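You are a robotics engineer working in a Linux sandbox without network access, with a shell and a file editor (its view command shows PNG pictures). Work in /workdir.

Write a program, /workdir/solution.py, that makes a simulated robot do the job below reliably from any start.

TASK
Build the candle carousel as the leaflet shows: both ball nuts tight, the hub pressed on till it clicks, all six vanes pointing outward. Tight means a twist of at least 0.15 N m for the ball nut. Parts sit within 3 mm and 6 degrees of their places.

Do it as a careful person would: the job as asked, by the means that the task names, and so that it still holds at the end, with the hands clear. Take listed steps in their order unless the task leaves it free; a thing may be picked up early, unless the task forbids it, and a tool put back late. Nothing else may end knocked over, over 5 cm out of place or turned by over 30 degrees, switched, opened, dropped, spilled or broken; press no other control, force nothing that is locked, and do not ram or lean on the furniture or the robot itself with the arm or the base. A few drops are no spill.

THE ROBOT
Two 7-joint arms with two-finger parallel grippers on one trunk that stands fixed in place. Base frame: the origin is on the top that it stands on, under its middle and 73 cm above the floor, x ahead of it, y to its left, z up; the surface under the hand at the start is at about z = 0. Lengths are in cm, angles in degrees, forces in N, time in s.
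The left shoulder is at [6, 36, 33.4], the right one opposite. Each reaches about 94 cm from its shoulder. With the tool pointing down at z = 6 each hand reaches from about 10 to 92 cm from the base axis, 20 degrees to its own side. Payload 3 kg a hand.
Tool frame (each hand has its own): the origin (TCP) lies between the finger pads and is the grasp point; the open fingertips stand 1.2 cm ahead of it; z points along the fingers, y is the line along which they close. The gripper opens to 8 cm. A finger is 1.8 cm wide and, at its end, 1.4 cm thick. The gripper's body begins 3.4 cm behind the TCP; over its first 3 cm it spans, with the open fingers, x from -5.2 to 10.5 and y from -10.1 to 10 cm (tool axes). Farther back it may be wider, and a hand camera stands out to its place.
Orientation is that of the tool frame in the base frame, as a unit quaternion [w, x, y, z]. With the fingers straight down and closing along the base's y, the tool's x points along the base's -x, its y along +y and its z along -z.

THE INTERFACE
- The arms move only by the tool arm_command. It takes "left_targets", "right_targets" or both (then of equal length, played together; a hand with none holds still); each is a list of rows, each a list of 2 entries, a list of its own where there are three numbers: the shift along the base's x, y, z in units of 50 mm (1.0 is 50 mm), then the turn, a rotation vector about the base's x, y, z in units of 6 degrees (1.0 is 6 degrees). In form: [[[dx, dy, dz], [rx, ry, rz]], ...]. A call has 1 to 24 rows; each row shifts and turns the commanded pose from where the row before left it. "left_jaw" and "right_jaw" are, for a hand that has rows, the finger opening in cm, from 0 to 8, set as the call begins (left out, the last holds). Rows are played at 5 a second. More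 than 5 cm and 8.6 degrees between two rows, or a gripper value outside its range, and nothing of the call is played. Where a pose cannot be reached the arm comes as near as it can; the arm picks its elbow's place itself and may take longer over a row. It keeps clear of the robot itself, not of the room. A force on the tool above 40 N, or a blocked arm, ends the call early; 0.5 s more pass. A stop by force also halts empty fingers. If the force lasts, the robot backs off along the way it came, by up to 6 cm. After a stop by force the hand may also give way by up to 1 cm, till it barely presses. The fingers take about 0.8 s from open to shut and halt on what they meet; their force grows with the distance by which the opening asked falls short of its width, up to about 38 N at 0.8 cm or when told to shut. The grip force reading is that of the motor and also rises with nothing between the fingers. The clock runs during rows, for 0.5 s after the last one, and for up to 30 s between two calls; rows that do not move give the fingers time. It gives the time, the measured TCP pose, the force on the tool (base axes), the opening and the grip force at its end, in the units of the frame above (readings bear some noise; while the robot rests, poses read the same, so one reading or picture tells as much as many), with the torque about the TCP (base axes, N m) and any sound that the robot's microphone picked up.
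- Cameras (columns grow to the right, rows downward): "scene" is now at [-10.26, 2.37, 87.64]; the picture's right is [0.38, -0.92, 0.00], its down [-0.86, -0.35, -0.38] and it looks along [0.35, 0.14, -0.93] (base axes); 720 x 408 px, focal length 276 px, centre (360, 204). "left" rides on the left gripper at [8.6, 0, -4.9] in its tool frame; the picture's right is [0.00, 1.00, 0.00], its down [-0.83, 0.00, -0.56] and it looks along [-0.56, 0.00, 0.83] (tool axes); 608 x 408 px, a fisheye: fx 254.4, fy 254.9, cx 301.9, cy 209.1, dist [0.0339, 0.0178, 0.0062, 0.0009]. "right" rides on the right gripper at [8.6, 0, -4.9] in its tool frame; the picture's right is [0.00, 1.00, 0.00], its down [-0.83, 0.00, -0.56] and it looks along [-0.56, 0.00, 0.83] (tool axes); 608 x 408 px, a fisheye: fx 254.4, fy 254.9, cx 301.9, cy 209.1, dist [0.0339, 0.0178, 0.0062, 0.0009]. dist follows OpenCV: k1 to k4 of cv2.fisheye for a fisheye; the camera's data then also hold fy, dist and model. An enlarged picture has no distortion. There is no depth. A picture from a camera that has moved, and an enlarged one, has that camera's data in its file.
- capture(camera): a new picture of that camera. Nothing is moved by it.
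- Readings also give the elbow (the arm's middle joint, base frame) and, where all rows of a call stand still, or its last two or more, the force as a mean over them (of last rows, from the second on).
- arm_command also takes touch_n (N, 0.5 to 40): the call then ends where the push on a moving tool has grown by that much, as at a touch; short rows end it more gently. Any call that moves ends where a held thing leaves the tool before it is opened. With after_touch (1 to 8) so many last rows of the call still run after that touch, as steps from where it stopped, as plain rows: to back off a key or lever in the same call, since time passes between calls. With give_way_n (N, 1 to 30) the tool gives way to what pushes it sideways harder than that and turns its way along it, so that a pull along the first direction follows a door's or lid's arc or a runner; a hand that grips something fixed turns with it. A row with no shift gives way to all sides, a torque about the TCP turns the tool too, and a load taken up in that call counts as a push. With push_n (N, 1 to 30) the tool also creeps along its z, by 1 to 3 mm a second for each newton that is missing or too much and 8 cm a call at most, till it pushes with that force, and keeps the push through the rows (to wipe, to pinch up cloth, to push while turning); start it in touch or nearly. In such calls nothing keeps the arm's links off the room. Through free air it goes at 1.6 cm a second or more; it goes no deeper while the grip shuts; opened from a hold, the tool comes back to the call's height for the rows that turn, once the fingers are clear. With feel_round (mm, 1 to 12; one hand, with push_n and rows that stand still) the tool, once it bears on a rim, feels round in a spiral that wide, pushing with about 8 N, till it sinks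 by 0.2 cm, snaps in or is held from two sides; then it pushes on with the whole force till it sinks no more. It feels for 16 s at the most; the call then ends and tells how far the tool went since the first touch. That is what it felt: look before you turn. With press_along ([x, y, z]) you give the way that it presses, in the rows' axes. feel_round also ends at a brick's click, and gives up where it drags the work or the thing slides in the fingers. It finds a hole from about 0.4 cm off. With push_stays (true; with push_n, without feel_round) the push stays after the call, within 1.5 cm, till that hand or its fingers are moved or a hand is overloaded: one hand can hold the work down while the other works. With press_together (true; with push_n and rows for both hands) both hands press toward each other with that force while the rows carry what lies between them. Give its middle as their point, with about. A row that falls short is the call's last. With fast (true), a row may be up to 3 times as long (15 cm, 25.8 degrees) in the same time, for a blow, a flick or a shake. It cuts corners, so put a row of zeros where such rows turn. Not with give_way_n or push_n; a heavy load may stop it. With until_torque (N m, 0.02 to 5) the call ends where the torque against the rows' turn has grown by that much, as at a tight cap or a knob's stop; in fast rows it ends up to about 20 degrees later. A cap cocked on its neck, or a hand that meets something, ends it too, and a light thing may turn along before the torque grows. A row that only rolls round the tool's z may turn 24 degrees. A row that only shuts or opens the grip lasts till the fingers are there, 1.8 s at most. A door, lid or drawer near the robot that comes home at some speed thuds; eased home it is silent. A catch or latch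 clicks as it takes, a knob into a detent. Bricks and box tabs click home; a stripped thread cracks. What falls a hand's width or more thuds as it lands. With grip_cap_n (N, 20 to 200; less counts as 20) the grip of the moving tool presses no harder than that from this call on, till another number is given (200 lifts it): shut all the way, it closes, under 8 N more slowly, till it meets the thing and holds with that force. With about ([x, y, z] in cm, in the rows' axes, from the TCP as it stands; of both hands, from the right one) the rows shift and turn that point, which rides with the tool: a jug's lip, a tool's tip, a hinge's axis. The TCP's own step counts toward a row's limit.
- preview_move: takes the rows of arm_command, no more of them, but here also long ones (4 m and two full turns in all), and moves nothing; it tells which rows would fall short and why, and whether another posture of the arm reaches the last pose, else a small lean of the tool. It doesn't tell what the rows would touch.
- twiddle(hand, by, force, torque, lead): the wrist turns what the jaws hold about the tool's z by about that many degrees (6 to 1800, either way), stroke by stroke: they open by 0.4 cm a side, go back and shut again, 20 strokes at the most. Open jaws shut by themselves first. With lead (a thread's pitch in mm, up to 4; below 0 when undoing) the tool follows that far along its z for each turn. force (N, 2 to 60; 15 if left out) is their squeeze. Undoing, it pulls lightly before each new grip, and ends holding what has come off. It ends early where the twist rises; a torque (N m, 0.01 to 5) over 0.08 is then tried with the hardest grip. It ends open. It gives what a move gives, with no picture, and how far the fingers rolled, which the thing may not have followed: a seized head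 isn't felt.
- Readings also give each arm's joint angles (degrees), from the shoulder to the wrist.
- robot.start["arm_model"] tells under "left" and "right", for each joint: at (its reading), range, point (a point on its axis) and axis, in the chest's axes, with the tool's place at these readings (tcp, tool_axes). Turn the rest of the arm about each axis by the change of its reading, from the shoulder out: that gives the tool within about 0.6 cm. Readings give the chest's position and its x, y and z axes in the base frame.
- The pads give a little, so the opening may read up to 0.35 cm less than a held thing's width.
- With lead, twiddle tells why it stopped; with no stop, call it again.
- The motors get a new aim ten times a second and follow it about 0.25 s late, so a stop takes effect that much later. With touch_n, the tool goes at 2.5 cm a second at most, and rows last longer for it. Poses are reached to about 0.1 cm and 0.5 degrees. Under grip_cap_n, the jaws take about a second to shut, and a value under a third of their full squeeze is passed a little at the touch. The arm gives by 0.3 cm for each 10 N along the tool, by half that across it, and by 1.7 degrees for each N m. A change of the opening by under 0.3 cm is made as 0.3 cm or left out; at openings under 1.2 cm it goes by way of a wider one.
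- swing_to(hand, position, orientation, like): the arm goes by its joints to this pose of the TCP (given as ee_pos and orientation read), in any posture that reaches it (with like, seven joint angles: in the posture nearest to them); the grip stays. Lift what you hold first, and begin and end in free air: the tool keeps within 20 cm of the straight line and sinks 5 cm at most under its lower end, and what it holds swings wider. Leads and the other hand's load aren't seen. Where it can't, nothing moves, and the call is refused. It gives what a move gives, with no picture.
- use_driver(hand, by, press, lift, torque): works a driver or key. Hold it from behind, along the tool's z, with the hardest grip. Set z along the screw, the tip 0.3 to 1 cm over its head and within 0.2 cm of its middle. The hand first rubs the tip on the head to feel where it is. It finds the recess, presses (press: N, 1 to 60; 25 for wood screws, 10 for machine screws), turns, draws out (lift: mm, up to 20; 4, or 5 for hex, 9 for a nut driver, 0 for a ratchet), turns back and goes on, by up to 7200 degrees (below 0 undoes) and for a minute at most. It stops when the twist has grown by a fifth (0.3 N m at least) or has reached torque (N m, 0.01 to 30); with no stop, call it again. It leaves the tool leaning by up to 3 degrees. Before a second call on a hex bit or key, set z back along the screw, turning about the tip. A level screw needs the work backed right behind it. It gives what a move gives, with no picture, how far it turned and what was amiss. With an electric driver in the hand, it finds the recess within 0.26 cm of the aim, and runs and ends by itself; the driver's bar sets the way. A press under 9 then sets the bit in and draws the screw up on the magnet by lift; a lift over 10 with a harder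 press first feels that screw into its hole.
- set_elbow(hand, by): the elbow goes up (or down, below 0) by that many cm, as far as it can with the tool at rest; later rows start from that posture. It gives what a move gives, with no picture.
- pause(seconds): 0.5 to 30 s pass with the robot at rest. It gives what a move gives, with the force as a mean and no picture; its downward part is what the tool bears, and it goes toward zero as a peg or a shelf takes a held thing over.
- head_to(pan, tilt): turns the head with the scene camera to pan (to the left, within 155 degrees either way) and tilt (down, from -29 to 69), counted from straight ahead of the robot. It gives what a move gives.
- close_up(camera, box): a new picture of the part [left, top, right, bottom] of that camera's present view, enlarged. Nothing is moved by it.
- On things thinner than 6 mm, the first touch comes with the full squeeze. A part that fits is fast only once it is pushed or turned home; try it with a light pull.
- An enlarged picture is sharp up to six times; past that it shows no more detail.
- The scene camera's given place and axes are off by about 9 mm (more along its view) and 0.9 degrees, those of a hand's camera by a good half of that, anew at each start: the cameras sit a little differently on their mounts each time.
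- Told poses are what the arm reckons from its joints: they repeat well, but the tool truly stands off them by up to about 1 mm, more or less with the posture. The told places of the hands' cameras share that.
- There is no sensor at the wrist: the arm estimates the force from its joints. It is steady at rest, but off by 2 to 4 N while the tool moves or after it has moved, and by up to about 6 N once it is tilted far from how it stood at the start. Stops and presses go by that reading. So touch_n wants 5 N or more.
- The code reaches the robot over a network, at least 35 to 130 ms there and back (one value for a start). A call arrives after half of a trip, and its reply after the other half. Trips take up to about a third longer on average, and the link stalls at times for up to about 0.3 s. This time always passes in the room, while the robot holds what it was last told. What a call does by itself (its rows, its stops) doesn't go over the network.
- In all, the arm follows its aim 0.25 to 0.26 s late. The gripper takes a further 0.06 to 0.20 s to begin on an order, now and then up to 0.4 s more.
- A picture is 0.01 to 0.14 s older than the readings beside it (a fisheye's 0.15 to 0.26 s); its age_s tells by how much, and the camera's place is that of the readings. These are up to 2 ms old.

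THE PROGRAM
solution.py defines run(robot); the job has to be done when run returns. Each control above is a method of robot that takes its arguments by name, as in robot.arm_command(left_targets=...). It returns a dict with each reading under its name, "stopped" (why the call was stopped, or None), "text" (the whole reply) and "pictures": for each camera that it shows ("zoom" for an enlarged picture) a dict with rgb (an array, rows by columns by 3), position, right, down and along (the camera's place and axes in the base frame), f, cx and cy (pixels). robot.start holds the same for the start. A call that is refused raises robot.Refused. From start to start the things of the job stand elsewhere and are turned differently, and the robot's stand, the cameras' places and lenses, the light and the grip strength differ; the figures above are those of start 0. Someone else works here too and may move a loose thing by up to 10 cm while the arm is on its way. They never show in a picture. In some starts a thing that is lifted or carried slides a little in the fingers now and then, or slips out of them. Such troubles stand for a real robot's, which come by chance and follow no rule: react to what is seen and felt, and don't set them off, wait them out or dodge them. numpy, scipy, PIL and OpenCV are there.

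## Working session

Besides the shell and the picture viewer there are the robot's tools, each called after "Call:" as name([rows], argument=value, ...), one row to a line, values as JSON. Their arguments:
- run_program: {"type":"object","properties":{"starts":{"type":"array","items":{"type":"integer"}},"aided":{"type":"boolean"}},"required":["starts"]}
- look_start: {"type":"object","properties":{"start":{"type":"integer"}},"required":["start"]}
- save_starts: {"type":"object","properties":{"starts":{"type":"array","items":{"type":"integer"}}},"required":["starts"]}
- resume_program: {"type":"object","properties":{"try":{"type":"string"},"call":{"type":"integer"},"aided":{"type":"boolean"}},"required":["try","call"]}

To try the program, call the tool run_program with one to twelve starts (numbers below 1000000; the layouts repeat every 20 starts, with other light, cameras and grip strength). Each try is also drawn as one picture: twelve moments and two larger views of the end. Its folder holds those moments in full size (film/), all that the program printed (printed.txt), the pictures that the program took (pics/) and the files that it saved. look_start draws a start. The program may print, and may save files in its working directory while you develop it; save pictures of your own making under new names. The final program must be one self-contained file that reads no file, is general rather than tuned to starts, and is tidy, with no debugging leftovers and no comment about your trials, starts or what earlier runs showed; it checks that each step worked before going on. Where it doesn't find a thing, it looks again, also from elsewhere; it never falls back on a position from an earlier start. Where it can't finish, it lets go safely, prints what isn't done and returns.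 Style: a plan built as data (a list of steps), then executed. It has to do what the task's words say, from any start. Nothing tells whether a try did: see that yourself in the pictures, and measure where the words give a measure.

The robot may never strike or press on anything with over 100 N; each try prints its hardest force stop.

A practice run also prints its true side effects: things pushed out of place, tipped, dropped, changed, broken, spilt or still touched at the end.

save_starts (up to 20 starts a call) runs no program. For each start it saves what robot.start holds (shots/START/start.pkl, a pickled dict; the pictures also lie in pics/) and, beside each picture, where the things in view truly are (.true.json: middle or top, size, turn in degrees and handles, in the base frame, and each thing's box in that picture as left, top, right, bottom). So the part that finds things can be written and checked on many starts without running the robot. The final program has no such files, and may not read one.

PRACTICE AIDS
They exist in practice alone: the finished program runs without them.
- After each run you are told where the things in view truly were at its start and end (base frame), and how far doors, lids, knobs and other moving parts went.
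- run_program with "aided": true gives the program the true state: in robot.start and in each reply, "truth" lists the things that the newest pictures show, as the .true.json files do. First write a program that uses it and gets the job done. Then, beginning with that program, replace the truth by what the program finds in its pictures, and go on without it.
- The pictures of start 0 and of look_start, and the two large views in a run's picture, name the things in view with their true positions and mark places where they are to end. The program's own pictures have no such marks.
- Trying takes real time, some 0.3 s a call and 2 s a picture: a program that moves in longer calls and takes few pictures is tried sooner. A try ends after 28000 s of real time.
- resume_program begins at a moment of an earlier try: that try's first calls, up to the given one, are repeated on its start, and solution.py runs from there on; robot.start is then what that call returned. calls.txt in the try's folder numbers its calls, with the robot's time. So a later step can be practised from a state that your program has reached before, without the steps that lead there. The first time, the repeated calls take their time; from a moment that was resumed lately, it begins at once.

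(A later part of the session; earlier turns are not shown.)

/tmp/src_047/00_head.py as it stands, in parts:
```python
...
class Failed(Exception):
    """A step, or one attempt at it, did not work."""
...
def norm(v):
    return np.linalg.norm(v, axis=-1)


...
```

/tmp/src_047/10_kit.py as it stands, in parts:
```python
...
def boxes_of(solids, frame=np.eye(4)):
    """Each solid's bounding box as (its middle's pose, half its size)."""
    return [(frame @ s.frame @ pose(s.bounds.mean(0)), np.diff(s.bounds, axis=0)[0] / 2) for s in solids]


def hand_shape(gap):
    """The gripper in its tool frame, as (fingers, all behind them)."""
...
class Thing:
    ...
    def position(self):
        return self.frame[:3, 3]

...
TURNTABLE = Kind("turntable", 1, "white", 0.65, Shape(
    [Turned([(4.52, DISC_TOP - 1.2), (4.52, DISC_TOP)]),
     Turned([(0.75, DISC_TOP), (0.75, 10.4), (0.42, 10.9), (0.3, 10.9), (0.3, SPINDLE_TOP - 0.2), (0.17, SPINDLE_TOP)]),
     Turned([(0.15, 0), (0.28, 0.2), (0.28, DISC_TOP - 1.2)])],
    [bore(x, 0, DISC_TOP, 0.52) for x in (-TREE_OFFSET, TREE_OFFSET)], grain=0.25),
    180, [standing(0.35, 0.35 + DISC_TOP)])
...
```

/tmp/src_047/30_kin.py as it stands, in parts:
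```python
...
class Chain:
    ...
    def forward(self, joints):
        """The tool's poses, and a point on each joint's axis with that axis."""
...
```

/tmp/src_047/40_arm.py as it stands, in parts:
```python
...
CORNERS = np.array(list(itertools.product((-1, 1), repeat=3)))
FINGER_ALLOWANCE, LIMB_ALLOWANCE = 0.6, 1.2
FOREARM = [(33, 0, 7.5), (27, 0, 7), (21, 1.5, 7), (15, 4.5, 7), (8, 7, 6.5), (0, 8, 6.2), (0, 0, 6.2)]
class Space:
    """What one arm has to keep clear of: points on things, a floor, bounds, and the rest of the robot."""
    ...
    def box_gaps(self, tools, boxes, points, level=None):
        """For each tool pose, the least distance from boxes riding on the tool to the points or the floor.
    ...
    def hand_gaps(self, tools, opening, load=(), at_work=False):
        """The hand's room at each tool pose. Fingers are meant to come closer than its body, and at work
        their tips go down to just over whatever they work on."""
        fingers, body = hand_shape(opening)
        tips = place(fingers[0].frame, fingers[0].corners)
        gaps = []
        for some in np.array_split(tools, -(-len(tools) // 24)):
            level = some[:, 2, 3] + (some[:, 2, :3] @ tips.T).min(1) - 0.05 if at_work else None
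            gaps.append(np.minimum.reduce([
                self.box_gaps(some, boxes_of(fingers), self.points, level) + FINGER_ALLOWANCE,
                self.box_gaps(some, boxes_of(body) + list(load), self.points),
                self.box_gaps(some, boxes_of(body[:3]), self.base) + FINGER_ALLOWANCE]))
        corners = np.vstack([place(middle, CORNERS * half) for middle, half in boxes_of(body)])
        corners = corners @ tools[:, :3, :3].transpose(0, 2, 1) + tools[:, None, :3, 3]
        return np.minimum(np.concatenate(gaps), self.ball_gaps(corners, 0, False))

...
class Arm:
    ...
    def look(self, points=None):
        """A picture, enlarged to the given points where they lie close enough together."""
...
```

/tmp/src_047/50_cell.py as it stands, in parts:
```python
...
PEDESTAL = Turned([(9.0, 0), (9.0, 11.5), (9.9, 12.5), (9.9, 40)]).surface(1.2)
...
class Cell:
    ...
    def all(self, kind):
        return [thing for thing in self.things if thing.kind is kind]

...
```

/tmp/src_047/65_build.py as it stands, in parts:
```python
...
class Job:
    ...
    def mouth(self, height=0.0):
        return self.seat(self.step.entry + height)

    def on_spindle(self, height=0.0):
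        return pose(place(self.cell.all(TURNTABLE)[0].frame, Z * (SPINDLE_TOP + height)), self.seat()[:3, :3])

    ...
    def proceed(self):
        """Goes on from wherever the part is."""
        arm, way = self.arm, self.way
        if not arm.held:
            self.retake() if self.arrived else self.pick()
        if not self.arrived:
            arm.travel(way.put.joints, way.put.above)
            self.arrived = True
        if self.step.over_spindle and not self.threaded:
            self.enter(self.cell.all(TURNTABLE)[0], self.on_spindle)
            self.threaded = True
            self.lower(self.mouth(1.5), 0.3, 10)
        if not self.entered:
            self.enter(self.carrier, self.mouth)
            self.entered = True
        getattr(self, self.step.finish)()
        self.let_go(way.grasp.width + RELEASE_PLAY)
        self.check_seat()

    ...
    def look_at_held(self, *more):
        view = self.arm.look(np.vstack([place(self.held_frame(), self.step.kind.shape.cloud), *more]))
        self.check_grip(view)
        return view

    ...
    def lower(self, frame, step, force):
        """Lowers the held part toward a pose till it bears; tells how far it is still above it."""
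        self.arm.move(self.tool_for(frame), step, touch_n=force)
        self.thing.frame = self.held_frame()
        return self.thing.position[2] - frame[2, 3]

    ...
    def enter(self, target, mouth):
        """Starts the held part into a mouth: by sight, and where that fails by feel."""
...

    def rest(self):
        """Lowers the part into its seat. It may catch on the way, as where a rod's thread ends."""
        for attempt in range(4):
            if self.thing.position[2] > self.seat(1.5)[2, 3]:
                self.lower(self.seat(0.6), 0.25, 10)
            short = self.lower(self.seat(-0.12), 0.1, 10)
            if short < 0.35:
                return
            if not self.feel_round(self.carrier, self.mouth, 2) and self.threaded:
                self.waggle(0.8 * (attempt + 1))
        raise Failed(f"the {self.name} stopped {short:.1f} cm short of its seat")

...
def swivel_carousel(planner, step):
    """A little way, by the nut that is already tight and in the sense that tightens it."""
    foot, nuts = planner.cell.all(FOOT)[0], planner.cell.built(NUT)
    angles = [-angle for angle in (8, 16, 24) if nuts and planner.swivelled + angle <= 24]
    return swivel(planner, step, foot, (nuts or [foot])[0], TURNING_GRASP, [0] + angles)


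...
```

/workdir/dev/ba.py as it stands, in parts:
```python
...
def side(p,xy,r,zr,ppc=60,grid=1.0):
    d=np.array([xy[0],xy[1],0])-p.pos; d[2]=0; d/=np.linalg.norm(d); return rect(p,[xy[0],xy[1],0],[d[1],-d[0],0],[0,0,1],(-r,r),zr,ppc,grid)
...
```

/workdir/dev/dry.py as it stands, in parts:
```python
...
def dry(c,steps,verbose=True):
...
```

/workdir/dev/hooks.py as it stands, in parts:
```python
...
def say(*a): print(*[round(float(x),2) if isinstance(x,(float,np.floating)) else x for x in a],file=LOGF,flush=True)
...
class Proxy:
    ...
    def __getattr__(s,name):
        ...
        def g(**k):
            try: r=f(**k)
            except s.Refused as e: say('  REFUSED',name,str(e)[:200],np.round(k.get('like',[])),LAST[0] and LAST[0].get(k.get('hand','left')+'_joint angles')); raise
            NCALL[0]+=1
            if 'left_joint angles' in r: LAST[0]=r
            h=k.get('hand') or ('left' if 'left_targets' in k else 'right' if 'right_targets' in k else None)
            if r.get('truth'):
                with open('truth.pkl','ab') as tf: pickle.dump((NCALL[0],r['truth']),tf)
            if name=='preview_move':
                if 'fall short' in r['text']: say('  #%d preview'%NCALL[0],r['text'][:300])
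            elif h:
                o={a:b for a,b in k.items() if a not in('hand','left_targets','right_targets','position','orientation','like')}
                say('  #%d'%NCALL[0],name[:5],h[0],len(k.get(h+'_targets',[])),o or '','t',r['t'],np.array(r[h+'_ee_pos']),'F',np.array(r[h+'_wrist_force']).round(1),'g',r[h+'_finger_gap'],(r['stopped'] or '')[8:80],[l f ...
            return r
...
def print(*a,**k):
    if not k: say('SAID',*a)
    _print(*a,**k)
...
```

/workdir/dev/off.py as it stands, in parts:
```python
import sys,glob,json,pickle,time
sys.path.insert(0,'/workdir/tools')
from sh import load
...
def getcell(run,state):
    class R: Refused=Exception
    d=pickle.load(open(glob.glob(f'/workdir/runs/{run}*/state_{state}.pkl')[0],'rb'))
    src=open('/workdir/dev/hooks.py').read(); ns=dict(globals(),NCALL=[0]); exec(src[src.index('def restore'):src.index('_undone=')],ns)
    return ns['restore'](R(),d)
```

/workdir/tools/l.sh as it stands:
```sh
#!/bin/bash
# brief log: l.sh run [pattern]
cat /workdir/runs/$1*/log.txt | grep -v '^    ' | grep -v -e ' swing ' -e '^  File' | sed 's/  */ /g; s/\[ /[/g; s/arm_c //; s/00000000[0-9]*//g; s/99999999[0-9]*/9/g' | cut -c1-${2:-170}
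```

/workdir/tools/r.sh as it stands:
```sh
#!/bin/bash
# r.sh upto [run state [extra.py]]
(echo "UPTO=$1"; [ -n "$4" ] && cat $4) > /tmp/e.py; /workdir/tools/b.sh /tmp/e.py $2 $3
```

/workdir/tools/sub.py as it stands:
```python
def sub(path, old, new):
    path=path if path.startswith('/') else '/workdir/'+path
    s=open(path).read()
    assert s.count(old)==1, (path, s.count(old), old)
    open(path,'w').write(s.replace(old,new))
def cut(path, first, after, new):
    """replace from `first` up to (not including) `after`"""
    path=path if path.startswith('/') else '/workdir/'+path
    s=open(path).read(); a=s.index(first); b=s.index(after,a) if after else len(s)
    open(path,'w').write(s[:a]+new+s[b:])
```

```bash
cd /workdir && cat > /tmp/p11.py <<'E'
exec(open('/workdir/dev/dry.py').read())
import re
rows=[]
for d in sorted(glob.glob('runs/04[67]_start*')):
    c=getcell(d[5:],0); L=open(d+'/log.txt').read().split('\nWAY ')[1:]
    for blk in L:
        h=blk.split('\n')[0]
        if h.startswith('none'): continue
        body=blk
        if 'swing' not in body: continue
        m=re.findall(r'\[([^\]]*)\]',h); j=np.array(m[1].split(),float); a=c.right if ' right ' in h else c.left
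        T,P,A=a.chain.forward(j[None]); T=T[0]
        if norm(T[:2,3]-a.chain.shoulder[:2])>26: continue
        bad="can't get there" in body.split('\n  fit')[0]
        if d<'runs/047' and not bad and ('REFUSED' in body.split('\n  fit')[0] or 'fit' not in body): continue
        f,b=hand_shape(4); base=(PEDESTAL+a.chain.shoulder*(X+Y)).astype(np.float32); sp=Space(np.zeros((0,3)),-9,None,None,base)
        g=[sp.box_gaps(T[None],[bx],base)[0] for bx in boxes_of(b)]
        wr=P[0,4]; kn=T[:3,3]-20.7*T[:3,2]
        rows.append((bad,d[5:],h[:9],a.side[0],j,np.round(g,1),norm(T[:2,3]-a.chain.shoulder[:2]).round(1),norm(wr-a.chain.shoulder).round(1),norm(kn[:2]-a.chain.shoulder[:2]).round(1)))
for r in sorted(rows,key=lambda r:(r[0],r[5].min())):
    if r[0] or r[5].min()<3 or abs(r[4][4])>90: print(*r)
print(len(rows))
E
python3 /tmp/p11.py | sed 's/  */ /g; s/\. / /g; s/_start/:/' | cut -c1-150; grep -h "preview right" runs/047_start4[345]/log.txt | cut -c1-330 | head -2
```

```text
False 047:37 vane [24 l [ -48 15 4 158 -150 -20 18.] [0.2 0.2 3 3 3 3 1.9] 19.6 30.3 22.0
False 047:43 vane [24 l [-91 25 65 158 151 -20 93.] [0.2 0.3 3 3 3 3 1.9] 19.7 30.3 21.9
False 047:50 vane [24 l [ -48 15 4 158 -150 -20 18.] [0.2 0.2 3 3 3 3 1.9] 19.6 30.3 22.0
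False 046:22 vane [24 l [-91 25 65 158 151 -20 92.] [0.3 0.3 3 3 3 3 2 ] 19.7 30.3 21.9
False 046:29 vane [24 l [ -48 15 4 158 -151 -21 17.] [0.3 0.4 3 3 3 3 1.8] 19.2 30.3 21.9
False 047:35 vane [24 l [ -48 15 4 158 -151 -20 18.] [0.4 0.3 3 3 3 3 1.9] 19.4 30.3 21.9
False 047:39 vane [24 l [ -49 15 4 158 -151 -21 17.] [0.3 0.3 3 3 3 3 1.8] 19.2 30.3 21.9
False 047:41 vane [24 l [-91 25 65 158 151 -20 92.] [0.3 0.3 3 3 3 3 2 ] 19.7 30.3 21.9
False 047:44 vane [24 l [-91 25 65 158 151 -20 92.] [0.3 0.3 3 3 3 3 2 ] 19.6 30.3 21.9
False 046:28 vane [24 l [-43 6 3 169 48 57 5.] [0.5 1.2 3 3 3 3 3 ] 18.9 24.1 27.1
False 047:36 vane [24 l [-90 24 65 158 151 -19 93.] [0.5 0.5 3 3 3 3 2.1] 20.1 30.3 22.0
False 047:38 vane [24 l [-43 6 3 169 48 57 5.] [0.5 1.2 3 3 3 3 3 ] 18.9 24.1 27.1
False 047:45 vane [24 l [ 92 27 -64 157 -151 -22 -88.] [0.5 0.6 3 3 3 3 2.3] 19.5 30.9 22.4
False 047:45 vane [24 l [-90 24 65 158 151 -20 92.] [0.5 0.6 3 3 3 3 2.1] 19.8 30.3 22.0
False 046:31 vane [24 l [-42 6 3 169 48 57 5.] [0.6 1.2 3 3 3 3 3 ] 18.9 24.1 27.1
False 046:33 vane [24 l [-90 24 65 158 151 -20 92.] [0.6 0.6 3 3 3 3 2.1] 19.8 30.3 22.0
False 047:34 vane [24 l [-43 6 3 169 48 57 5.] [0.6 1.2 3 3 3 3 3 ] 18.9 24.1 27.1
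False 047:47 vane [24 l [-43 6 3 169 48 57 5.] [0.6 1.2 3 3 3 3 3 ] 18.9 24.1 27.1
False 047:36 vane [24 l [ 92 27 -64 157 -151 -21 -89.] [0.7 0.7 3 3 3 3 2.3] 19.8 30.9 22.4
False 047:50 vane [24 l [ 92 26 -64 157 -151 -21 -89.] [0.8 0.8 3 3 3 3 2.5] 19.9 30.8 22.5
False 046:33 ball nut r [ 3 10 20 165 148 -6 86.] [2.1 1.4 3 3 3 2.5 1.7] 18.4 26.4 18.3
False 047:37 ball nut r [ 23 9 -19 167 -147 -6 -14.] [2.2 1.6 2.1 3 3 1.5 1.7] 17.1 25.2 17.2
False 047:36 ball nut r [ -7 13 23 159 149 -10 -119.] [3 3 3 1.6 3 3 3 ] 21.7 29.7 21.6
False 046:31 tealight r [ 91 10 -27 163 -150 -9 4.] [2.3 1.7 3 3 3 3 2.1] 19.4 27.5 19.3
False 046:24 tealight r [ 22 9 -28 165 -150 -8 -80.] [2.4 1.8 3 3 3 2.5 2 ] 18.2 26.4 18.2
False 047:43 tealight r [ 6 8 27 167 150 -7 18.] [3 2.8 1.8 3 3 1.8 2.8] 17.0 25.2 17.1
False 046:28 tealight r [ 50 12 27 159 150 -11 -118.] [3 3 3 1.9 3 3 3 ] 21.9 29.7 21.6
False 047:44 tealight r [ 23 9 -28 165 -150 -8 -5.] [2.6 2 3 3 3 2.5 2.1] 18.2 26.4 18.2
False 047:45 ball nut r [ 18 12 21 162 149 -8 85.] [3 2.3 3 3 3 3 2.7] 19.8 28.1 19.8
False 047:41 ball nut r [ 11 15 23 157 149 -11 -116.] [3 3 3 2.7 3 3 3 ] 22.4 30.9 22.5
False 046:20 tealight r [ 61 9 28 165 150 -8 13.] [3 3 3 3 3 2.8 3 ] 18.2 26.4 18.2
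False 046:22 vane [29 l [ 11 14 -35 154 -151 -16 39.] [3 3 3 3 3 3 3.] 24.6 32.5 24.4
False 046:27 ball nut r [ 74 16 -24 154 -150 -13 36.] [3 3 3 3 3 3 3.] 24.2 32.5 24.2
False 046:28 vane [29 l [ -39 16 10 153 -150 -20 32.] [3 3 3 3 3 3 3.] 24.0 33.1 24.9
False 046:28 vane [24 l [ 30 15 -47 160 150 -6 105.] [3 3 3 3 3 3 3.] 24.7 29.2 21.5
False 046:29 ball nut r [ 48 16 -24 154 -150 -13 40.] [3 3 3 3 3 3 3.] 24.2 32.5 24.2
False 046:29 vane [29 l [ 10 14 -34 154 -151 -16 39.] [3 3 3 3 3 3 3.] 24.5 32.5 24.4
False 046:31 vane [29 l [ -38 17 9 153 -150 -21 32.] [3 3 3 3 3 3 3.] 23.3 33.1 24.8
False 046:31 vane [24 l [ 31 16 -47 160 150 -6 105.] [3 3 3 3 3 3 3.] 24.6 29.2 21.5
False 046:33 vane [29 l [ 15 15 -38 154 -151 -16 40.] [3 3 3 3 3 3 3.] 24.3 32.5 24.4
False 047:34 vane [29 l [ -40 17 11 153 -150 -21 31.] [3 3 3 3 3 3 3.] 23.5 33.1 24.8
False 047:34 vane [24 l [ 28 15 -46 160 150 -7 105.] [3 3 3 3 3 3 3.] 24.4 29.2 21.4
False 047:35 vane [29 l [ 12 14 -36 154 -151 -16 39.] [3 3 3 3 3 3 3.] 24.6 32.5 24.4
False 047:36 vane [29 l [ 15 15 -38 154 -151 -16 40.] [3 3 3 3 3 3 3.] 24.3 32.5 24.4
False 047:37 vane [29 l [ 13 14 -37 154 -151 -16 39.] [3 3 3 3 3 3 3.] 24.7 32.5 24.4
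False 047:38 vane [29 l [ -39 17 10 152 -150 -21 32.] [3 3 3 3 3 3 3.] 24.3 33.6 25.4
False 047:38 vane [24 l [ 28 15 -45 159 150 -7 105.] [3 3 3 3 3 3 3.] 25.2 29.7 22.0
False 047:39 vane [29 l [ 68 38 -85 165 -107 -24 5.] [3 3 3 3 3 3 3.] 24.1 26.4 23.4
False 047:41 vane [29 l [ 14 14 -37 154 -151 -16 39.] [3 3 3 3 3 3 3.] 24.7 32.5 24.5
False 047:43 vane [29 l [ 16 15 -39 154 -151 -16 40.] [3 3 3 3 3 3 3.] 24.4 32.5 24.4
False 047:44 vane [29 l [ 12 14 -36 154 -151 -16 39.] [3 3 3 3 3 3 3.] 24.6 32.5 24.4
False 047:45 vane [29 l [ 14 15 -37 154 -151 -16 39.] [3 3 3 3 3 3 3.] 24.3 32.5 24.4
False 047:47 vane [29 l [ -37 17 9 153 -150 -21 32.] [3 3 3 3 3 3 3.] 23.3 33.1 24.8
False 047:47 vane [24 l [ 31 16 -47 160 150 -6 105.] [3 3 3 3 3 3 3.] 24.6 29.2 21.5
False 047:50 vane [29 l [ 68 38 -84 164 -107 -24 6.] [3 3 3 3 3 3 3.] 24.7 26.9 23.9
True 047:44 tealight r [ -8 9 28 165 150 -8 -115.] [ 3 3 3 -0.8 0.9 3 3 ] 18.2 26.4 18.2
True 047:43 tealight r [ 7 8 26 167 149 -7 -102.] [ 2.3 1.7 3 -0.6 0.8 1.5 1.7] 17.1 25.2 17.2
True 047:43 tealight r [ 33 8 -27 167 -150 -7 -190.] [ 2.3 1.7 3 -0.6 0.7 1.4 1.7] 17.0 25.2 17.1
True 047:45 ball nut r [ 18 12 22 162 149 -8 -125.] [3 3 3 0 1.5 3 3 ] 19.8 28.1 19.8
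True 047:37 ball nut r [ 23 9 -19 166 -147 -6 -193.] [2.9 2.3 3 0.1 1.5 2.2 2.3] 18.1 25.8 17.9
60
  #150 preview right hand would fall short: row 1 (row 1: the arm would meet the robot's body; short by 2.2 cm and 6.0 degrees; no clear posture reaches the last pose from here; it does with the tool turned by [-10.0, 11.0, -2.0] degrees about the base axes)
  #153 preview right hand would fall short: row 1 (row 1: joint 5, 6 at its end (1 is at the shoulder); short by 3.7 cm and 0.0 degrees; no clear posture reaches the last pose from here; it does with the tool turned by [-1.0, 15.0, -2.0] degrees about the base axes)
```

```bash
cd /workdir && python3 - <<'E'
import sys; sys.path.insert(0,'/workdir/tools')
from sub import *
sub('src/40_arm.py','''                self.box_gaps(some, boxes_of(body[:3]), self.base) + FINGER_ALLOWANCE]))''','''                self.box_gaps(some, boxes_of(body[:3]), self.base) + FINGER_ALLOWANCE,
                self.box_gaps(some, boxes_of(body[3:4]), self.base) - CAMERA_BERTH]))''')
sub('src/40_arm.py','FINGER_ALLOWANCE, LIMB_ALLOWANCE = 0.6, 1.2','FINGER_ALLOWANCE, LIMB_ALLOWANCE, CAMERA_BERTH = 0.6, 1.2, 0.7')
sub('src/65_build.py','for angle in (8, 16, 24) if nuts and planner.swivelled + angle <= 24','for angle in (7, 14, 21) if nuts and planner.swivelled + angle <= 21')
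sub('dev/hooks.py',"""if 'ound' in l or 'lick' in l or 'short' in l or 'thud' in l or name in('twiddle',)] or '')""","""if l.startswith('heard') or 'short' in l] or '',('T %.2f'%r[h+'_wrist_torque'][2]) if 'until_torque' in k or len(k.get(h+'_targets',[]))==12 else '')""")
E
cat > /tmp/p12.py <<'E'
import re,glob,sys
for d in sorted(glob.glob('/workdir/runs/0[34]*_start*')):
    try: L=open(d+'/log.txt').read().split('\n')
    except: continue
    g={'l':None,'r':None}; way=''; closed={'l':False,'r':False}; prev={}
    for l in L:
        if l.startswith('WAY'): way=l[4:12]
        m=re.match(r'\s+#(\d+) (\S+) ([lr]) (\d+) (.*?)t ([\d.]+) \[(.*?)\].* g ([\d.]+)(.*)',l)
        if not m: continue
        h=m[3]; gap=float(m[8])
        if '_jaw' in m[5]: closed[h]="jaw': 0.0" in m[5]
        elif closed[h] and g[h] and g[h]>0.5 and gap<0.6*g[h]: print(d[14:],way,'#'+m[1],m[2],prev[h],'->',' '.join(m[7].split()),g[h],gap,m[9][:110])
        g[h]=gap; prev[h]=' '.join(m[7].split())
E
python3 /tmp/p12.py; grep -c feel_round runs/047*/log.txt | tr '\n' ' '; for f in runs/047*/log.txt; do awk '/^WAY/{w=$2} /feel_round/{printf "%s ", w}' $f; echo -n "| "; done
```

```text
046_start21 pillar [ #283 arm_c 34. 0.09 18.56 -> 34.04 0.08 13.72 2.55 0.55  in row 21 (right hand): the held thing left the tool; the commanded pose 
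046_start24 beam [42 #444 arm_c 28.31 0.53 13.99 -> 28.33 0.55 21.45 2.69 0.97   
046_start26 turntabl #212 swing 42.52 -2.91 20.94 -> 40.91 7.08 28.87 0.56 0.0  (right hand): the held thing left the tool; the commanded pose is now th 
runs/047_start34/log.txt:6 runs/047_start35/log.txt:3 runs/047_start36/log.txt:3 runs/047_start37/log.txt:3 runs/047_start38/log.txt:6 runs/047_start39/log.txt:4 runs/047_start41/log.txt:3 runs/047_start43/log.txt:1 runs/047_start44/log.txt:2 runs/047_start45/log.txt:4 runs/047_start47/log.txt:8 runs/047_start50/log.txt:1 beam vane vane vane vane vane | pillar vane vane | turntable vane vane | tree vane vane | pillar beam vane vane vane vane | beam beam vane vane | vane vane vane | vane | turntable vane | beam beam vane vane | turntable beam beam vane vane vane vane vane | vane | 
```

```bash
cd /workdir && for s in 34 35 36 37 38 39 41 47; do tools/l.sh 047_start$s 260 | awk '/^WAY/{w=$2; a=$0} /feel_round/{ if(w=="vane") {split(a,x,"]"); print substr(x[2],1,34), "|", p, "|", $0} } {p=$0}' | sed "s/{'push_n[^}]*}//; s/{'touch_n': 7}//; s/ t [0-9.]*//g; s/in row [0-9]* ([a-z]* hand): //g; s/the force on the tool changed by as much as was asked[^|]*//" | cut -c1-200; done
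```

```text
 left tilt 15 yaws -90 -5 cost 3.0 |  #803 l 9  [37.72 13.55 22.35] F [-0.5 0.1 4. ] g 0.7 the force on the tool changed by as much as was as  |  #804 l 3  [37.54 13.64 20.86] F [0.2 -1.2 2.5] g 0.7 i
 left tilt 15 yaws -90 175 cost 3. |  #839 l 8  [31.93 14.05 22.2 ] F [1.1 -0.4 0.9] g 0.7 the force on the tool changed by as much as was as  |  #840 l 3  [31.97 14.06 20.73] F [1. -0.7 3.3] g 0.7 it
 left tilt -15 yaws -89 -64 cost 4 |  #879 l 8  [36.25 11.04 22.45] F [0. 0.7 3.7] g 0.7 the force on the tool changed by as much as was as  |  #880 l 3  [36.19 11.2 20.96] F [0. 0.6 3. ] g 0.7 it san
 left tilt -54 yaws 91 90 cost 3.3 |  #910 l 9  [34.85 39.29 5.04] F [1.1 -0.2 1.5] g 0.74 the force on the tool changed by as much as was as  |  #911 l 3  [34.75 39.29 3.69] F [1.8 -0.6 2.9] g 0.74 i
 right tilt 0 yaws -89 57 cost 3.1 |  #951 r 9  [36.76 16.59 22.03] F [0.2 -2.4 0.6] g 0.7 the force on the tool changed by as much as was a  |  #952 r 3  [36.55 16.79 20.54] F [0.5 -1.8 -0.7] g 0.7 i
 right tilt -25 yaws -89 -132 cost |  #705 r 8  [29.01 2.96 22.19] F [-0.4 -1.2 0.7] g 0.69 the force on the tool changed by as much as was a  |  #706 r 3  [28.99 2.82 20.67] F [0.8 2. 8.1] g 0.69 
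 left tilt 15 yaws -89 -11 cost 4. |  #744 l 8  [33.96 4.69 22.05] F [-1.9 -0.9 2.5] g 0.69 the force on the tool changed by as much as was as  |  #745 l 3  [33.88 4.88 20.57] F [-2.3 -2.2 -0.4] g 0.6
 left tilt 0 yaws -91 -5 cost 3.3  |  #897 l 8  [31.9 5.83 21.97] F [0.3 1.3 3.8] g 0.72 the force on the tool changed by as much as was as  |  #898 l 3  [31.74 5.97 20.45] F [0.2 0.8 3.1] g 0.72 it s
 left tilt 0 yaws -90 115 cost 3.1 |  #932 l 9  [27.61 8.78 22.06] F [2.5 0.8 2. ] g 0.72 the force on the tool changed by as much as was as  |  #933 l 3  [27.5 8.45 20.63] F [3.2 4.9 9.5] g 0.72 
 left tilt 15 yaws -89 -60 cost 4. |  #791 l 8  [38.16 4.2 22.02] F [-1.5 1.2 0.5] g 0.7 the force on the tool changed by as much as was as  |  #792 l 3  [38.09 4.18 20.58] F [-1.3 0.8 0.5] g 0.7 it s
 left tilt 0 yaws -90 1 cost 3.31  |  #883 l 8  [39.65 6.65 21.93] F [-1.5 -1. -1.3] g 0.7 the force on the tool changed by as much as was as  |  #884 l 3  [39.54 6.77 20.42] F [-2.5 0.2 -0.4] g 0.7 i
 left tilt 0 yaws -90 -124 cost 0. |  #724 l 9  [31.8 11.28 21.97] F [-0.1 -0.6 0.6] g 0.7 the force on the tool changed by as much as was as  |  #725 l 3  [31.75 11.31 20.51] F [0.1 0.6 0.6] g 0.7 it
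 left tilt 15 yaws -90 177 cost 3. |  #828 l 8  [30.48 13.9 22.18] F [-0.1 0.9 3. ] g 0.7 the force on the tool changed by as much as was as  |  #829 l 3  [30.28 13.99 20.64] F [2.4 -1.9 9.6] g 0.7 
 left tilt -15 yaws -89 -63 cost 4 |  #872 l 9  [34.63 11.03 22.23] F [2.3 0.8 0.9] g 0.7 the force on the tool changed by as much as was as  |  #873 l 3  [34.58 11.27 20.73] F [-0.1 -0.7 3. ] g 0.7 i
 right tilt 0 yaws -90 57 cost 2.9 |  #937 r 8  [34.85 16.34 22.16] F [1.4 0.9 0.1] g 0.7 the force on the tool changed by as much as was a  |  #938 r 3  [34.77 16.16 20.62] F [0.5 -0.6 3.2] g 0.7 it 
 right tilt -36 yaws -90 47 cost 3 |  #705 r 11 {'touch_n': 10} [39. 7.83 20.81] F [-0.5 0.9 1.3] g 0.73 the force on the tool changed by as much as was  |  #706 r 3  [39.12 7.9 20.77] F [-2.9 -0.8 10
 left tilt -15 yaws -90 -73 cost 1 |  #780 l 8  [37.79 2.3 22.27] F [0.6 1.2 2.7] g 0.71 the force on the tool changed by as much as was as  |  #781 l 3  [37.69 2.62 20.78] F [0.3 1. 0.9] g 0.71 it sa
 right tilt -25 yaws -90 -122 cost |  #716 r 9  [32.05 5.2 22.26] F [-2.4 -1.3 0.3] g 0.7 the force on the tool changed by as much as was a  |  #717 r 3  [32.04 5.27 20.75] F [-0.4 1.2 1.3] g 0.7 it s
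 left tilt 15 yaws -90 -2 cost 4.3 |  #753 l 8  [36.62 7.61 22.05] F [-1.7 0.3 2.3] g 0.7 the force on the tool changed by as much as was as  |  #754 l 3  [36.52 7.49 20.6 ] F [3.8 2.9 9.3] g 0.7 
 right tilt 0 yaws -90 118 cost 0. |  #789 r 9  [32.54 10.47 21.99] F [0. 0.4 0.1] g 0.7 the force on the tool changed by as much as was a  |  #790 r 3  [32.54 10.24 20.49] F [0.4 2. 1.5] g 0.7 it san
 right tilt 0 yaws -90 156 cost 1. |  #757 r 8  [29.67 14.09 22.02] F [-0.8 -0.7 0.7] g 0.7 the force on the tool changed by as much as was a  |  #758 r 3  [29.91 14.08 20.54] F [-0.2 -1.2 1.7] g 0.7 
 left tilt -15 yaws -89 -24 cost 4 |  #865 l 8  [35.29 11.55 22.23] F [0.4 0.3 1.7] g 0.7 the force on the tool changed by as much as was as  |  #866 l 3  [35.55 11.38 20.68] F [0.9 0.3 3.5] g 0.7 it 
 left tilt -15 yaws -89 -24 cost 4 |  #867 l 4 {'touch_n': 10} [35.57 11.41 20.74] F [0.4 1.3 9.9] g 0.7  |  #868 l 3  [35.61 11.24 20.69] F [1.3 3.2 11.5] g 0.7 
 left tilt -54 yaws 90 90 cost 3.1 |  #903 l 9  [34.91 39.08 4.98] F [0.5 -0.4 3.9] g 0.73 the force on the tool changed by as much as was as  |  #904 l 3  [34.87 39.12 3.6 ] F [1. 0.7 4.9] g 0.73 it 
 right tilt 0 yaws -89 96 cost 2.7 |  #936 r 9  [32.68 15.53 22.07] F [-0.4 -0.3 1.6] g 0.7 the force on the tool changed by as much as was a  |  #937 r 3  [32.69 15.29 20.57] F [-0.8 -0.5 3.3] g 0.7 
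```

```bash
cd /workdir && tools/l.sh 047_start38 150 | grep -B12 -A12 "SAID the foot" | grep -v REFUSED | cut -c1-140; cat src/20_vision.py
```

```text
 fit foot [88] m 0.73 [33.31 13.82 -0.06] d [-0.01 0.01 -0.02] [-0. 0. 0.] lean 0.09
 #518 l 1 t 821.3 [33.05 6.08 20.15] F [0.6 -0.2 2.4] g 3.83 
 #519 l 11 {'touch_n': 8} t 824.1 [33.01 6.08 15.84] F [0.5 0.4 1.4] g 3.83 
 fit foot [89, 88] m 0.77 [33.31 13.81 -0.07] d [0. -0.01 -0.01] [-0. 0. 0.1] lean 0.11
 #521 l 3 t 825.7 [33.05 6.09 15.64] F [0.8 1.2 1. ] g 3.83 
 #522 l 3 t 826.9 [33.07 6.02 15.66] F [0.8 1. 0.6] g 3.83 
 #523 l 2 t 827.9 [33.07 6.02 15.65] F [1.2 0.1 2. ] g 3.83 
 #524 l 2 {'left_jaw': 0.0} t 829.0 [33.09 6.02 15.66] F [2.2 0.3 2.2] g 2.38 
 #525 l 9 t 831.4 [33.11 5.96 15.68] F [-0.3 -1.6 5.8] g 2.4 
 #526 l 2 {'left_jaw': 3.8} t 832.7 [33.1 5.98 15.65] F [1.1 -1.4 2.5] g 3.8 
 #527 l 5 t 834.3 [33.04 6. 20.12] F [1.1 0.7 0.8] g 3.8 
 fit foot [90] m 0.26 [34.4 13.56 -0.03] d [-1.06 0.13 -0.03] [-0. -0.1 -1.7] lean 0.07
SAID the foot is not where it was; trying again
 fit foot [91, 92] m 0.19 [35.37 13.38 0.01] d [-0.09 -0.06 0.01] [-0. 0. -0.5] lean 0.01
 found [('foot', 33.4, 13.8, 0.1, -93, 0)]
 found [('ball nut', 32.8, -16.6, -0.0, 0, 0)]
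WAY ball nut [32.83 -16.61 -0.01] left tilt 0.0 yaws -45 42 cost 1.22 0.0 0.94 [63. 33. 0. 117. 0. 29. 18.] [-20. -42. 58. 167. 48. 50. 36.]
WAY ball nut [32.83 -16.61 -0.01] left tilt 0.0 yaws -45 42 cost 1.22 0.0 0.94 [63. 33. 0. 117. 0. 29. 18.] [-20. -42. 58. 167. 48. 50. 36.]
WAY ball nut [32.83 -16.61 -0.01] left tilt 0.0 yaws 180 -101 cost 0.7 0.0 0.52 [63. 33. 0. 117. 0. 29. -117.] [26. -22. -0. 167. -0. 35. -7
 #542 l 2 {'left_jaw': 3.8} t 863.5 [39.02 39. 53.98] F [-0.5 0.7 2.3] g 3.8 
 fit foot [93] m 0.86 [33.43 13.81 -0.03] d [0.05 -0.01 -0.03] [-0. 0. 1.] lean 0.01
 fit foot [94] m 0.9 [33.43 13.81 -0.05] d [0. -0.01 -0.02] [0.1 -0. -0.8] lean 0.05
 #548 l 1 t 868.4 [33.07 5.94 20.19] F [1.1 0.4 2. ] g 3.8 
 #549 l 11 {'touch_n': 8} t 871.2 [33.1 6.08 15.84] F [-1.5 -0.6 -0.1] g 3.8 
 fit foot [95, 94] m 0.86 [33.43 13.8 -0.07] d [-0. -0. -0.02] [0. -0. 0.] lean 0.07

# ---------------------------------------------------------------------------- pictures

def camera_axes(picture):
    return Rotation.from_matrix(np.column_stack([picture["right"], picture["down"], picture["along"]])).as_matrix()


class View:
    """A picture with its camera. The camera's pose is the told one, put right by its mounting error."""

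    def __init__(self, picture, told, mounting, blinds=()):
        self.told, self.camera = told, told @ mounting
        self.focal = np.array([picture["f"], picture.get("fy", picture["f"])])
        self.dist = picture.get("dist")
        self.centre = np.array([picture["cx"], picture["cy"]]) - 0.5
        self.rgb = picture["rgb"]
        self.size = np.array(self.rgb.shape[1::-1])
        self.blinds, self.load = blinds, []
        self.cache = {}

    @property
    def eye(self):
        return self.camera[:3, 3]

    def project(self, points):
        local = (points - self.eye) @ self.camera[:3, :3]
        if self.dist is None:
            return local[..., :2] / np.maximum(local[..., 2:], 1e-3) * self.focal + self.centre
        off_axis = norm(local[..., :2]) + 1e-9
        angle = np.arctan2(off_axis, local[..., 2])
        bent = angle * np.polyval([*self.dist[::-1], 1], angle ** 2)
        return local[..., :2] * (bent / off_axis)[..., None] * self.focal + self.centre

    def shows(self, points, border=3):
        """Which points lie in the picture and are not behind the hand."""
        pixels = self.project(points)
        seen = ((pixels > border) & (pixels < self.size - 1 - border)).all(-1)
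        if self.dist is not None:
            seen &= norm(pixels - self.centre) < 0.46 * self.size[0]
        for middle, half in self.blinds:
            start = place(inverse(middle), self.eye)
            way = place(inverse(middle), points) - start + 1e-9
            near, far = (-half - 0.1 - start) / way, (half + 0.1 - start) / way
            enter, leave = np.minimum(near, far).max(-1), np.maximum(near, far).min(-1)
            seen &= ~((enter < leave) & (enter < 1) & (leave > 0))
        return seen

    def pixels_per_cm(self, point):
        toward = unit(point - self.eye)
        sideways = unit(np.cross(toward, self.camera[:3, 1]))
        return norm(self.project(point + 0.1 * sideways) - self.project(point)) * 10

    def sample(self, image, pixels):
        flat = pixels.reshape(-1, 2).astype(np.float32)
        padded = np.zeros((-(-len(flat) // 1000) * 1000, 2), np.float32)
        padded[:len(flat)] = flat
        values = cv2.remap(image, padded.reshape(-1, 1000, 2), None, cv2.INTER_LINEAR,
                           borderMode=cv2.BORDER_REPLICATE)
        return values.reshape(-1, *image.shape[2:])[:len(flat)].reshape(*pixels.shape[:-1], *image.shape[2:])

    def tones(self, blur):
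        """Brightness and two colour differences, weighted so that colour edges stand out from shadows."""
        if blur not in self.cache:
            mix = np.array([[0.33, 0.34, 0.33], [1.2, -1.2, 0], [0.6, 0.6, -1.2]], np.float32)
            self.cache = {blur: cv2.GaussianBlur(self.rgb.astype(np.float32) @ mix.T, (0, 0), blur)}
        return self.cache[blur]


def outline(view, shape, frame, others=()):
    """The edges of a shape that show in the view, as points and directions in the shape's frame."""
    rows = shape.edges
    toward = place(inverse(frame), view.eye) - rows[:, :3]
    one, other = (np.sum(rows[:, k:k + 3] * toward, 1) > 0 for k in (6, 9))
    chosen = (one != other) | (one & (rows[:, 12] > 0))
    points, tangents, toward = rows[chosen, :3], rows[chosen, 3:6], toward[chosen]
    world = place(frame, points)
    steps = np.minimum(np.r_[0.2:3:0.2, 3:28:0.5], norm(toward)[:, None])
    rays = points[:, None] + unit(toward)[:, None] * steps[..., None]
    hidden = shape.holds(rays).any(1) | (world[:, 2] < -0.5) | ~view.shows(world)
    for thing in [*others, *view.load]:
        hidden |= thing.kind.shape.holds(place(inverse(thing.frame) @ frame, rays)).any(1)
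    return points[~hidden], tangents[~hidden]


def edge_normals(view, points, tangents):
    pixels = view.project(points)
    along = unit(view.project(points + 0.01 * tangents) - pixels)
    return pixels, along, along[..., ::-1] * (1, -1)


def contrast(step, level):
    """How clearly a step between two tones is an edge, from 0 to 1."""
    strength = norm(step) / (1.5 + 0.03 * level)
    return strength ** 2 / (strength ** 2 + 1.5)


def nearest_edges(view, points, tangents, reach):
    """Where the picture has an edge across each point, within reach pixels; its normal and weight."""
    pixels, along, normals = edge_normals(view, points, tangents)
    steps = np.arange(-reach - 1, reach + 1.01, 0.5)
    strip = pixels[:, None] + steps[:, None] * normals[:, None]
    tones = np.mean([view.sample(view.tones(0.8), strip + k * along[:, None]) for k in (-1.5, 0, 1.5)], 0)
    change, steps = tones[:, 2:] - tones[:, :-2], steps[1:-1]
    slope = norm(change)
    peaks = (slope[:, 1:-1] >= slope[:, 2:]) & (slope[:, 1:-1] >= slope[:, :-2])
    merit = peaks * slope[:, 1:-1] * np.exp(-(steps[1:-1] / reach) ** 2)
    rows, best = np.arange(len(points)), merit.argmax(1) + 1
    before, at, after = (slope[rows, best + k] for k in (-1, 0, 1))
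    offset = steps[best] + np.clip(0.25 * (before - after) / np.minimum(before - 2 * at + after, -1e-6), -0.5, 0.5)
    weights = contrast(change[rows, best], tones[rows, best + 1, 0]) * (merit.max(1) > 0)
    return pixels + offset[:, None] * normals, normals, weights


def edge_score(view, points, tangents, blur):
    """How well the picture's edges follow each of many sets of points, from 0 to 1."""
    pixels, along, normals = edge_normals(view, points, tangents)
    tones = view.tones(blur)
    a, b, c, d = (view.sample(tones, pixels + blur * way) for way in (normals, -normals, along, -along))
    across, lengthwise = norm(a - b) ** 2, norm(c - d) ** 2
    return (contrast((a - b) / 2, a[..., 0]) * np.maximum(across - lengthwise, 0) / (across + lengthwise + 1e-6)).mean(-1)


@dataclass
class Freedom:
    """How a pose may differ from the one expected: shifts and turns about a pivot, with their likely sizes."""
    pivot: np.ndarray
    spread: np.ndarray
    search: np.ndarray

    def apply(self, change, frame):
        return self.pivot @ pose(change[:3], turn(change[3:])) @ inverse(self.pivot) @ frame


def resting(frame, search, swing=0.0, lift=0.1, lean=0.2):
    """The freedom of a thing that stands about there. The lean may be given about its x and y apart."""
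    return Freedom(upright(frame[:3, 3], yaw_of(frame)), np.r_[search, search, lift, lean * np.ones(2), swing],
                   np.array([search, search, lift * (lift > 0.3), 0, 0, swing]))


@dataclass
class Sighting:
    frame: np.ndarray
    match: float

    def sure(self, thing):
        """The pose, if the pictures bear it out."""
        if self.match < 0.3:
            raise Failed(f"the {thing.kind.name} is not where it was")
        return self.frame


def coarse_search(view, shape, frame, freedom, others):
    """The change of pose, out of a grid within the freedom's search range, that best meets the edges."""
    points, tangents = outline(view, shape, frame, others)
    if len(points) < 12:
        return np.zeros(6)
    every = -(-len(points) // 140)
    local = inverse(freedom.pivot) @ frame
    points, tangents = place(local, points[::every]), tangents[::every] @ local[:3, :3].T
    scale = view.pixels_per_cm(place(freedom.pivot, points.mean(0)))
    lever = np.r_[1, 1, 1, [np.radians(norm(np.cross(axis, points)).mean()) for axis in (X, Y, Z)]]
    spans = freedom.search * lever * scale
    step = 1.5
    while np.prod(2 * np.ceil(spans / step) + 1) > 2500:
        step *= 1.15
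    centres = [np.zeros(6)]
    while True:
        ticks = [np.arange(-n, n + 1) * step / scale / arm for n, arm in zip(np.ceil(spans / step), lever)]
        changes = np.vstack([centre + np.array(list(itertools.product(*ticks))) for centre in centres])
        axes = freedom.pivot[:3, :3] @ turn(changes[:, 3:])
        moved = points @ axes.transpose(0, 2, 1) + place(freedom.pivot, changes[:, :3])[:, None]
        scores = edge_score(view, moved, tangents @ axes.transpose(0, 2, 1), round(max(1.0, 0.6 * step) * 2) / 2)
        scores -= 0.02 * np.sum((changes / np.maximum(freedom.search, 1e-6)) ** 2, 1)
        if step <= 1.5:
            return changes[scores.argmax()]
        centres = changes[np.argsort(-scores)[:6]]
        spans, step = np.minimum(spans, step / 2), step / 2


def fit(views, shape, frame, freedom, others=()):
    """The pose near the expected one in which the shape's edges meet those of the pictures."""
    values = np.r_[coarse_search(views[0], shape, frame, freedom, others), 0.0]
    match = 0.0
    for reach in (5, 4, 3, 2.5, 2):
        now, found = freedom.apply(values[:6], frame), []
        for view in views:
            points, tangents = outline(view, shape, now, others)
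            if len(points) >= 12:
                found.append((view, points, *nearest_edges(view, place(now, points), tangents @ now[:3, :3].T, reach)))
        if not found:
            return Sighting(frame, 0.0)
        middle = found[0][1].mean(0)

        def misses(trial):
            """The last value lets the thing look a little larger or smaller than it is known to be."""
            moved = freedom.apply(trial[:6], frame)
            return np.concatenate([
                np.sum((view.project(place(moved, points + (points - middle) * trial[6] / 100)) - pixels) * normals, 1)
                for view, points, pixels, normals, _ in found])

        weights = np.concatenate([item[-1] for item in found])
        values = settle(misses, values, weights, np.r_[freedom.spread, SIZE_DOUBT], reach / 4)
        match = np.mean(weights * (abs(misses(values)) < 1.2))
    return Sighting(freedom.apply(values[:6], frame), match)


SIZE_DOUBT = 0.3


def plainest(sightings):
    """The first of the sightings that is about as good as the best."""
    sightings = list(sightings)
    return next(one for one in sightings if one.match > max(other.match for other in sightings) - 0.06)


def settle(misses, values, weights, spread, tolerance):
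    """Robust least squares for values that are expected near zero; those with no spread stay zero."""
    values, free = values.copy(), np.flatnonzero(spread)
    miss = misses(values)
    slopes = np.column_stack([(misses(values + 1e-3 * np.eye(len(values))[k]) - miss) / 1e-3 for k in free])
    step = np.zeros(len(free))
    for _ in range(6):
        trust = weights / (1 + ((miss + slopes @ step) / tolerance) ** 2) * 25 / len(miss) / 0.4 ** 2
        stiffness = slopes.T @ (slopes * trust[:, None]) + np.diag(spread[free] ** -2.0)
        step = -np.linalg.solve(stiffness, slopes.T @ (trust * miss) + values[free] / spread[free] ** 2)
    values[free] += step
    return values
```

```bash
cd /workdir && python3 - <<'E'
import sys; sys.path.insert(0,'/workdir/tools')
from sub import *
sub('src/65_build.py','''            self.enter(self.cell.all(TURNTABLE)[0], self.on_spindle)
            self.threaded = True
            self.lower(self.mouth(1.5), 0.3, 10)
''','''            self.thread()
''')
sub('src/65_build.py','''    def rest(self):''','''    def thread(self):
        """Slips the part over the spindle. It sinks just the same if it swings in the fingers instead, so look."""
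        self.enter(self.cell.all(TURNTABLE)[0], self.on_spindle)
        self.lower(self.on_spindle(-1.1), 0.2, 7)
        self.look_at_held()
        if self.thing.position[2] > self.on_spindle(-0.5)[2, 3]:
            raise Failed(f"the {self.name} did not go over the spindle")
        self.threaded = True
        self.lower(self.mouth(1.5), 0.3, 10)

    def rest(self):''')
E
cat > /tmp/x1.py <<'E'
_roll=Arm.roll
def roll(s,angle,step=24.0,**o):
    if 0<angle<60 and step<=5 and not o:
        T=[]; n=int(angle/3)
        for k in range(n):
            _roll(s,angle/n); r=s.cell.reading; T.append(r[s.side+'_wrist_torque'][2])
        say('TORQUES',s.side,angle,T); return None
    return _roll(s,angle,step,**o)
Arm.roll=roll
E
tools/r.sh 12 047_start38 10 /tmp/x1.py
```

```text
/workdir/runs/047_start38/state_10.pkl call 397
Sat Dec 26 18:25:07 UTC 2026
```

Call:
resume_program(try="047_start38", call=397)

```text
start 38: the program ran to its end; ended at 1100 s after 317 calls; force stops 0; side effects: none; picture: runs/048_start38/film.png
truly, at the start (base frame, cm): carousel foot middle [33.3, 13.9, 7.4], turned -90.0 degrees; tall tealight middle [17.8, 3.2, 1.0], turned -52.0 degrees; tall tealight middle [20.9, -6.1, 1.0], turned -65.0 degrees; tall tealight middle [24.5, -13.8, 1.0], turned -113.0 degrees; tall tealight middle [16.3, -20.8, 1.0], turned -118.0 degrees; turntable with spindle middle [42.5, -3.0, 9.3], turned -90.0 degrees; turned tree middle [39.0, -12.7, 3.5], turned -90.0 degrees; turned pillar middle [30.2, -1.7, 5.3], turned -80.0 degrees; turned tree middle [39.0, -18.3, 3.5], turned -90.0 degrees; turned pillar middle [29.4, -6.2, 5.3], turned -92.0 degrees; cross beam middle [42.5, 44.8, 0.5], turned -75.0 degrees;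 wooden vane middle [24.5, 49.9, 1.9], turned -90.0 degrees; wooden vane middle [29.7, 49.9, 1.9], turned -90.0 degrees; wooden vane middle [34.9, 49.9, 1.9], turned -90.0 degrees; wooden vane middle [24.5, 35.9, 1.9], turned -90.0 degrees; wooden vane middle [29.7, 35.9, 1.9], turned -90.0 degrees
truly, at the end (base frame, cm): carousel foot middle [33.4, 13.9, 7.4], turned -93.0 degrees; tall tealight middle [39.9, 18.0, 2.2], turned -11.0 degrees; tall tealight middle [39.4, 9.2, 2.2], turned -68.0 degrees; tall tealight middle [27.4, 18.6, 2.2], turned 50.0 degrees; tall tealight middle [27.0, 9.8, 2.2], turned -60.0 degrees; turntable with spindle middle [33.4, 13.9, 9.5], turned -93.0 degrees; turned tree middle [30.5, 14.1, 5.7], turned 161.0 degrees; turned pillar middle [33.0, 6.2, 7.2], turned -93.0 degrees; turned tree middle [36.3, 13.8, 5.7], turned -94.0 degrees; turned pillar middle [33.8, 21.8, 7.2], turned -35.0 degrees; cross beam middle [33.4, 14.0, 13.0], turned 87.0 degrees; wooden vane middle [24.5, 49.9, 1.9], turned -90.0 degrees; wooden vane middle [29.7, 49.9, 1.9], turned -90.0 degrees; wooden vane middle [34.9, 49.9, 1.9], turned -90.0 degrees; wooden vane middle [24.5, 35.9, 1.9], turned -90.0 degrees; wooden vane middle [29.7, 35.9, 1.9], turned -90.0 degrees
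the foot is not where it was; trying again
the carousel is built
```

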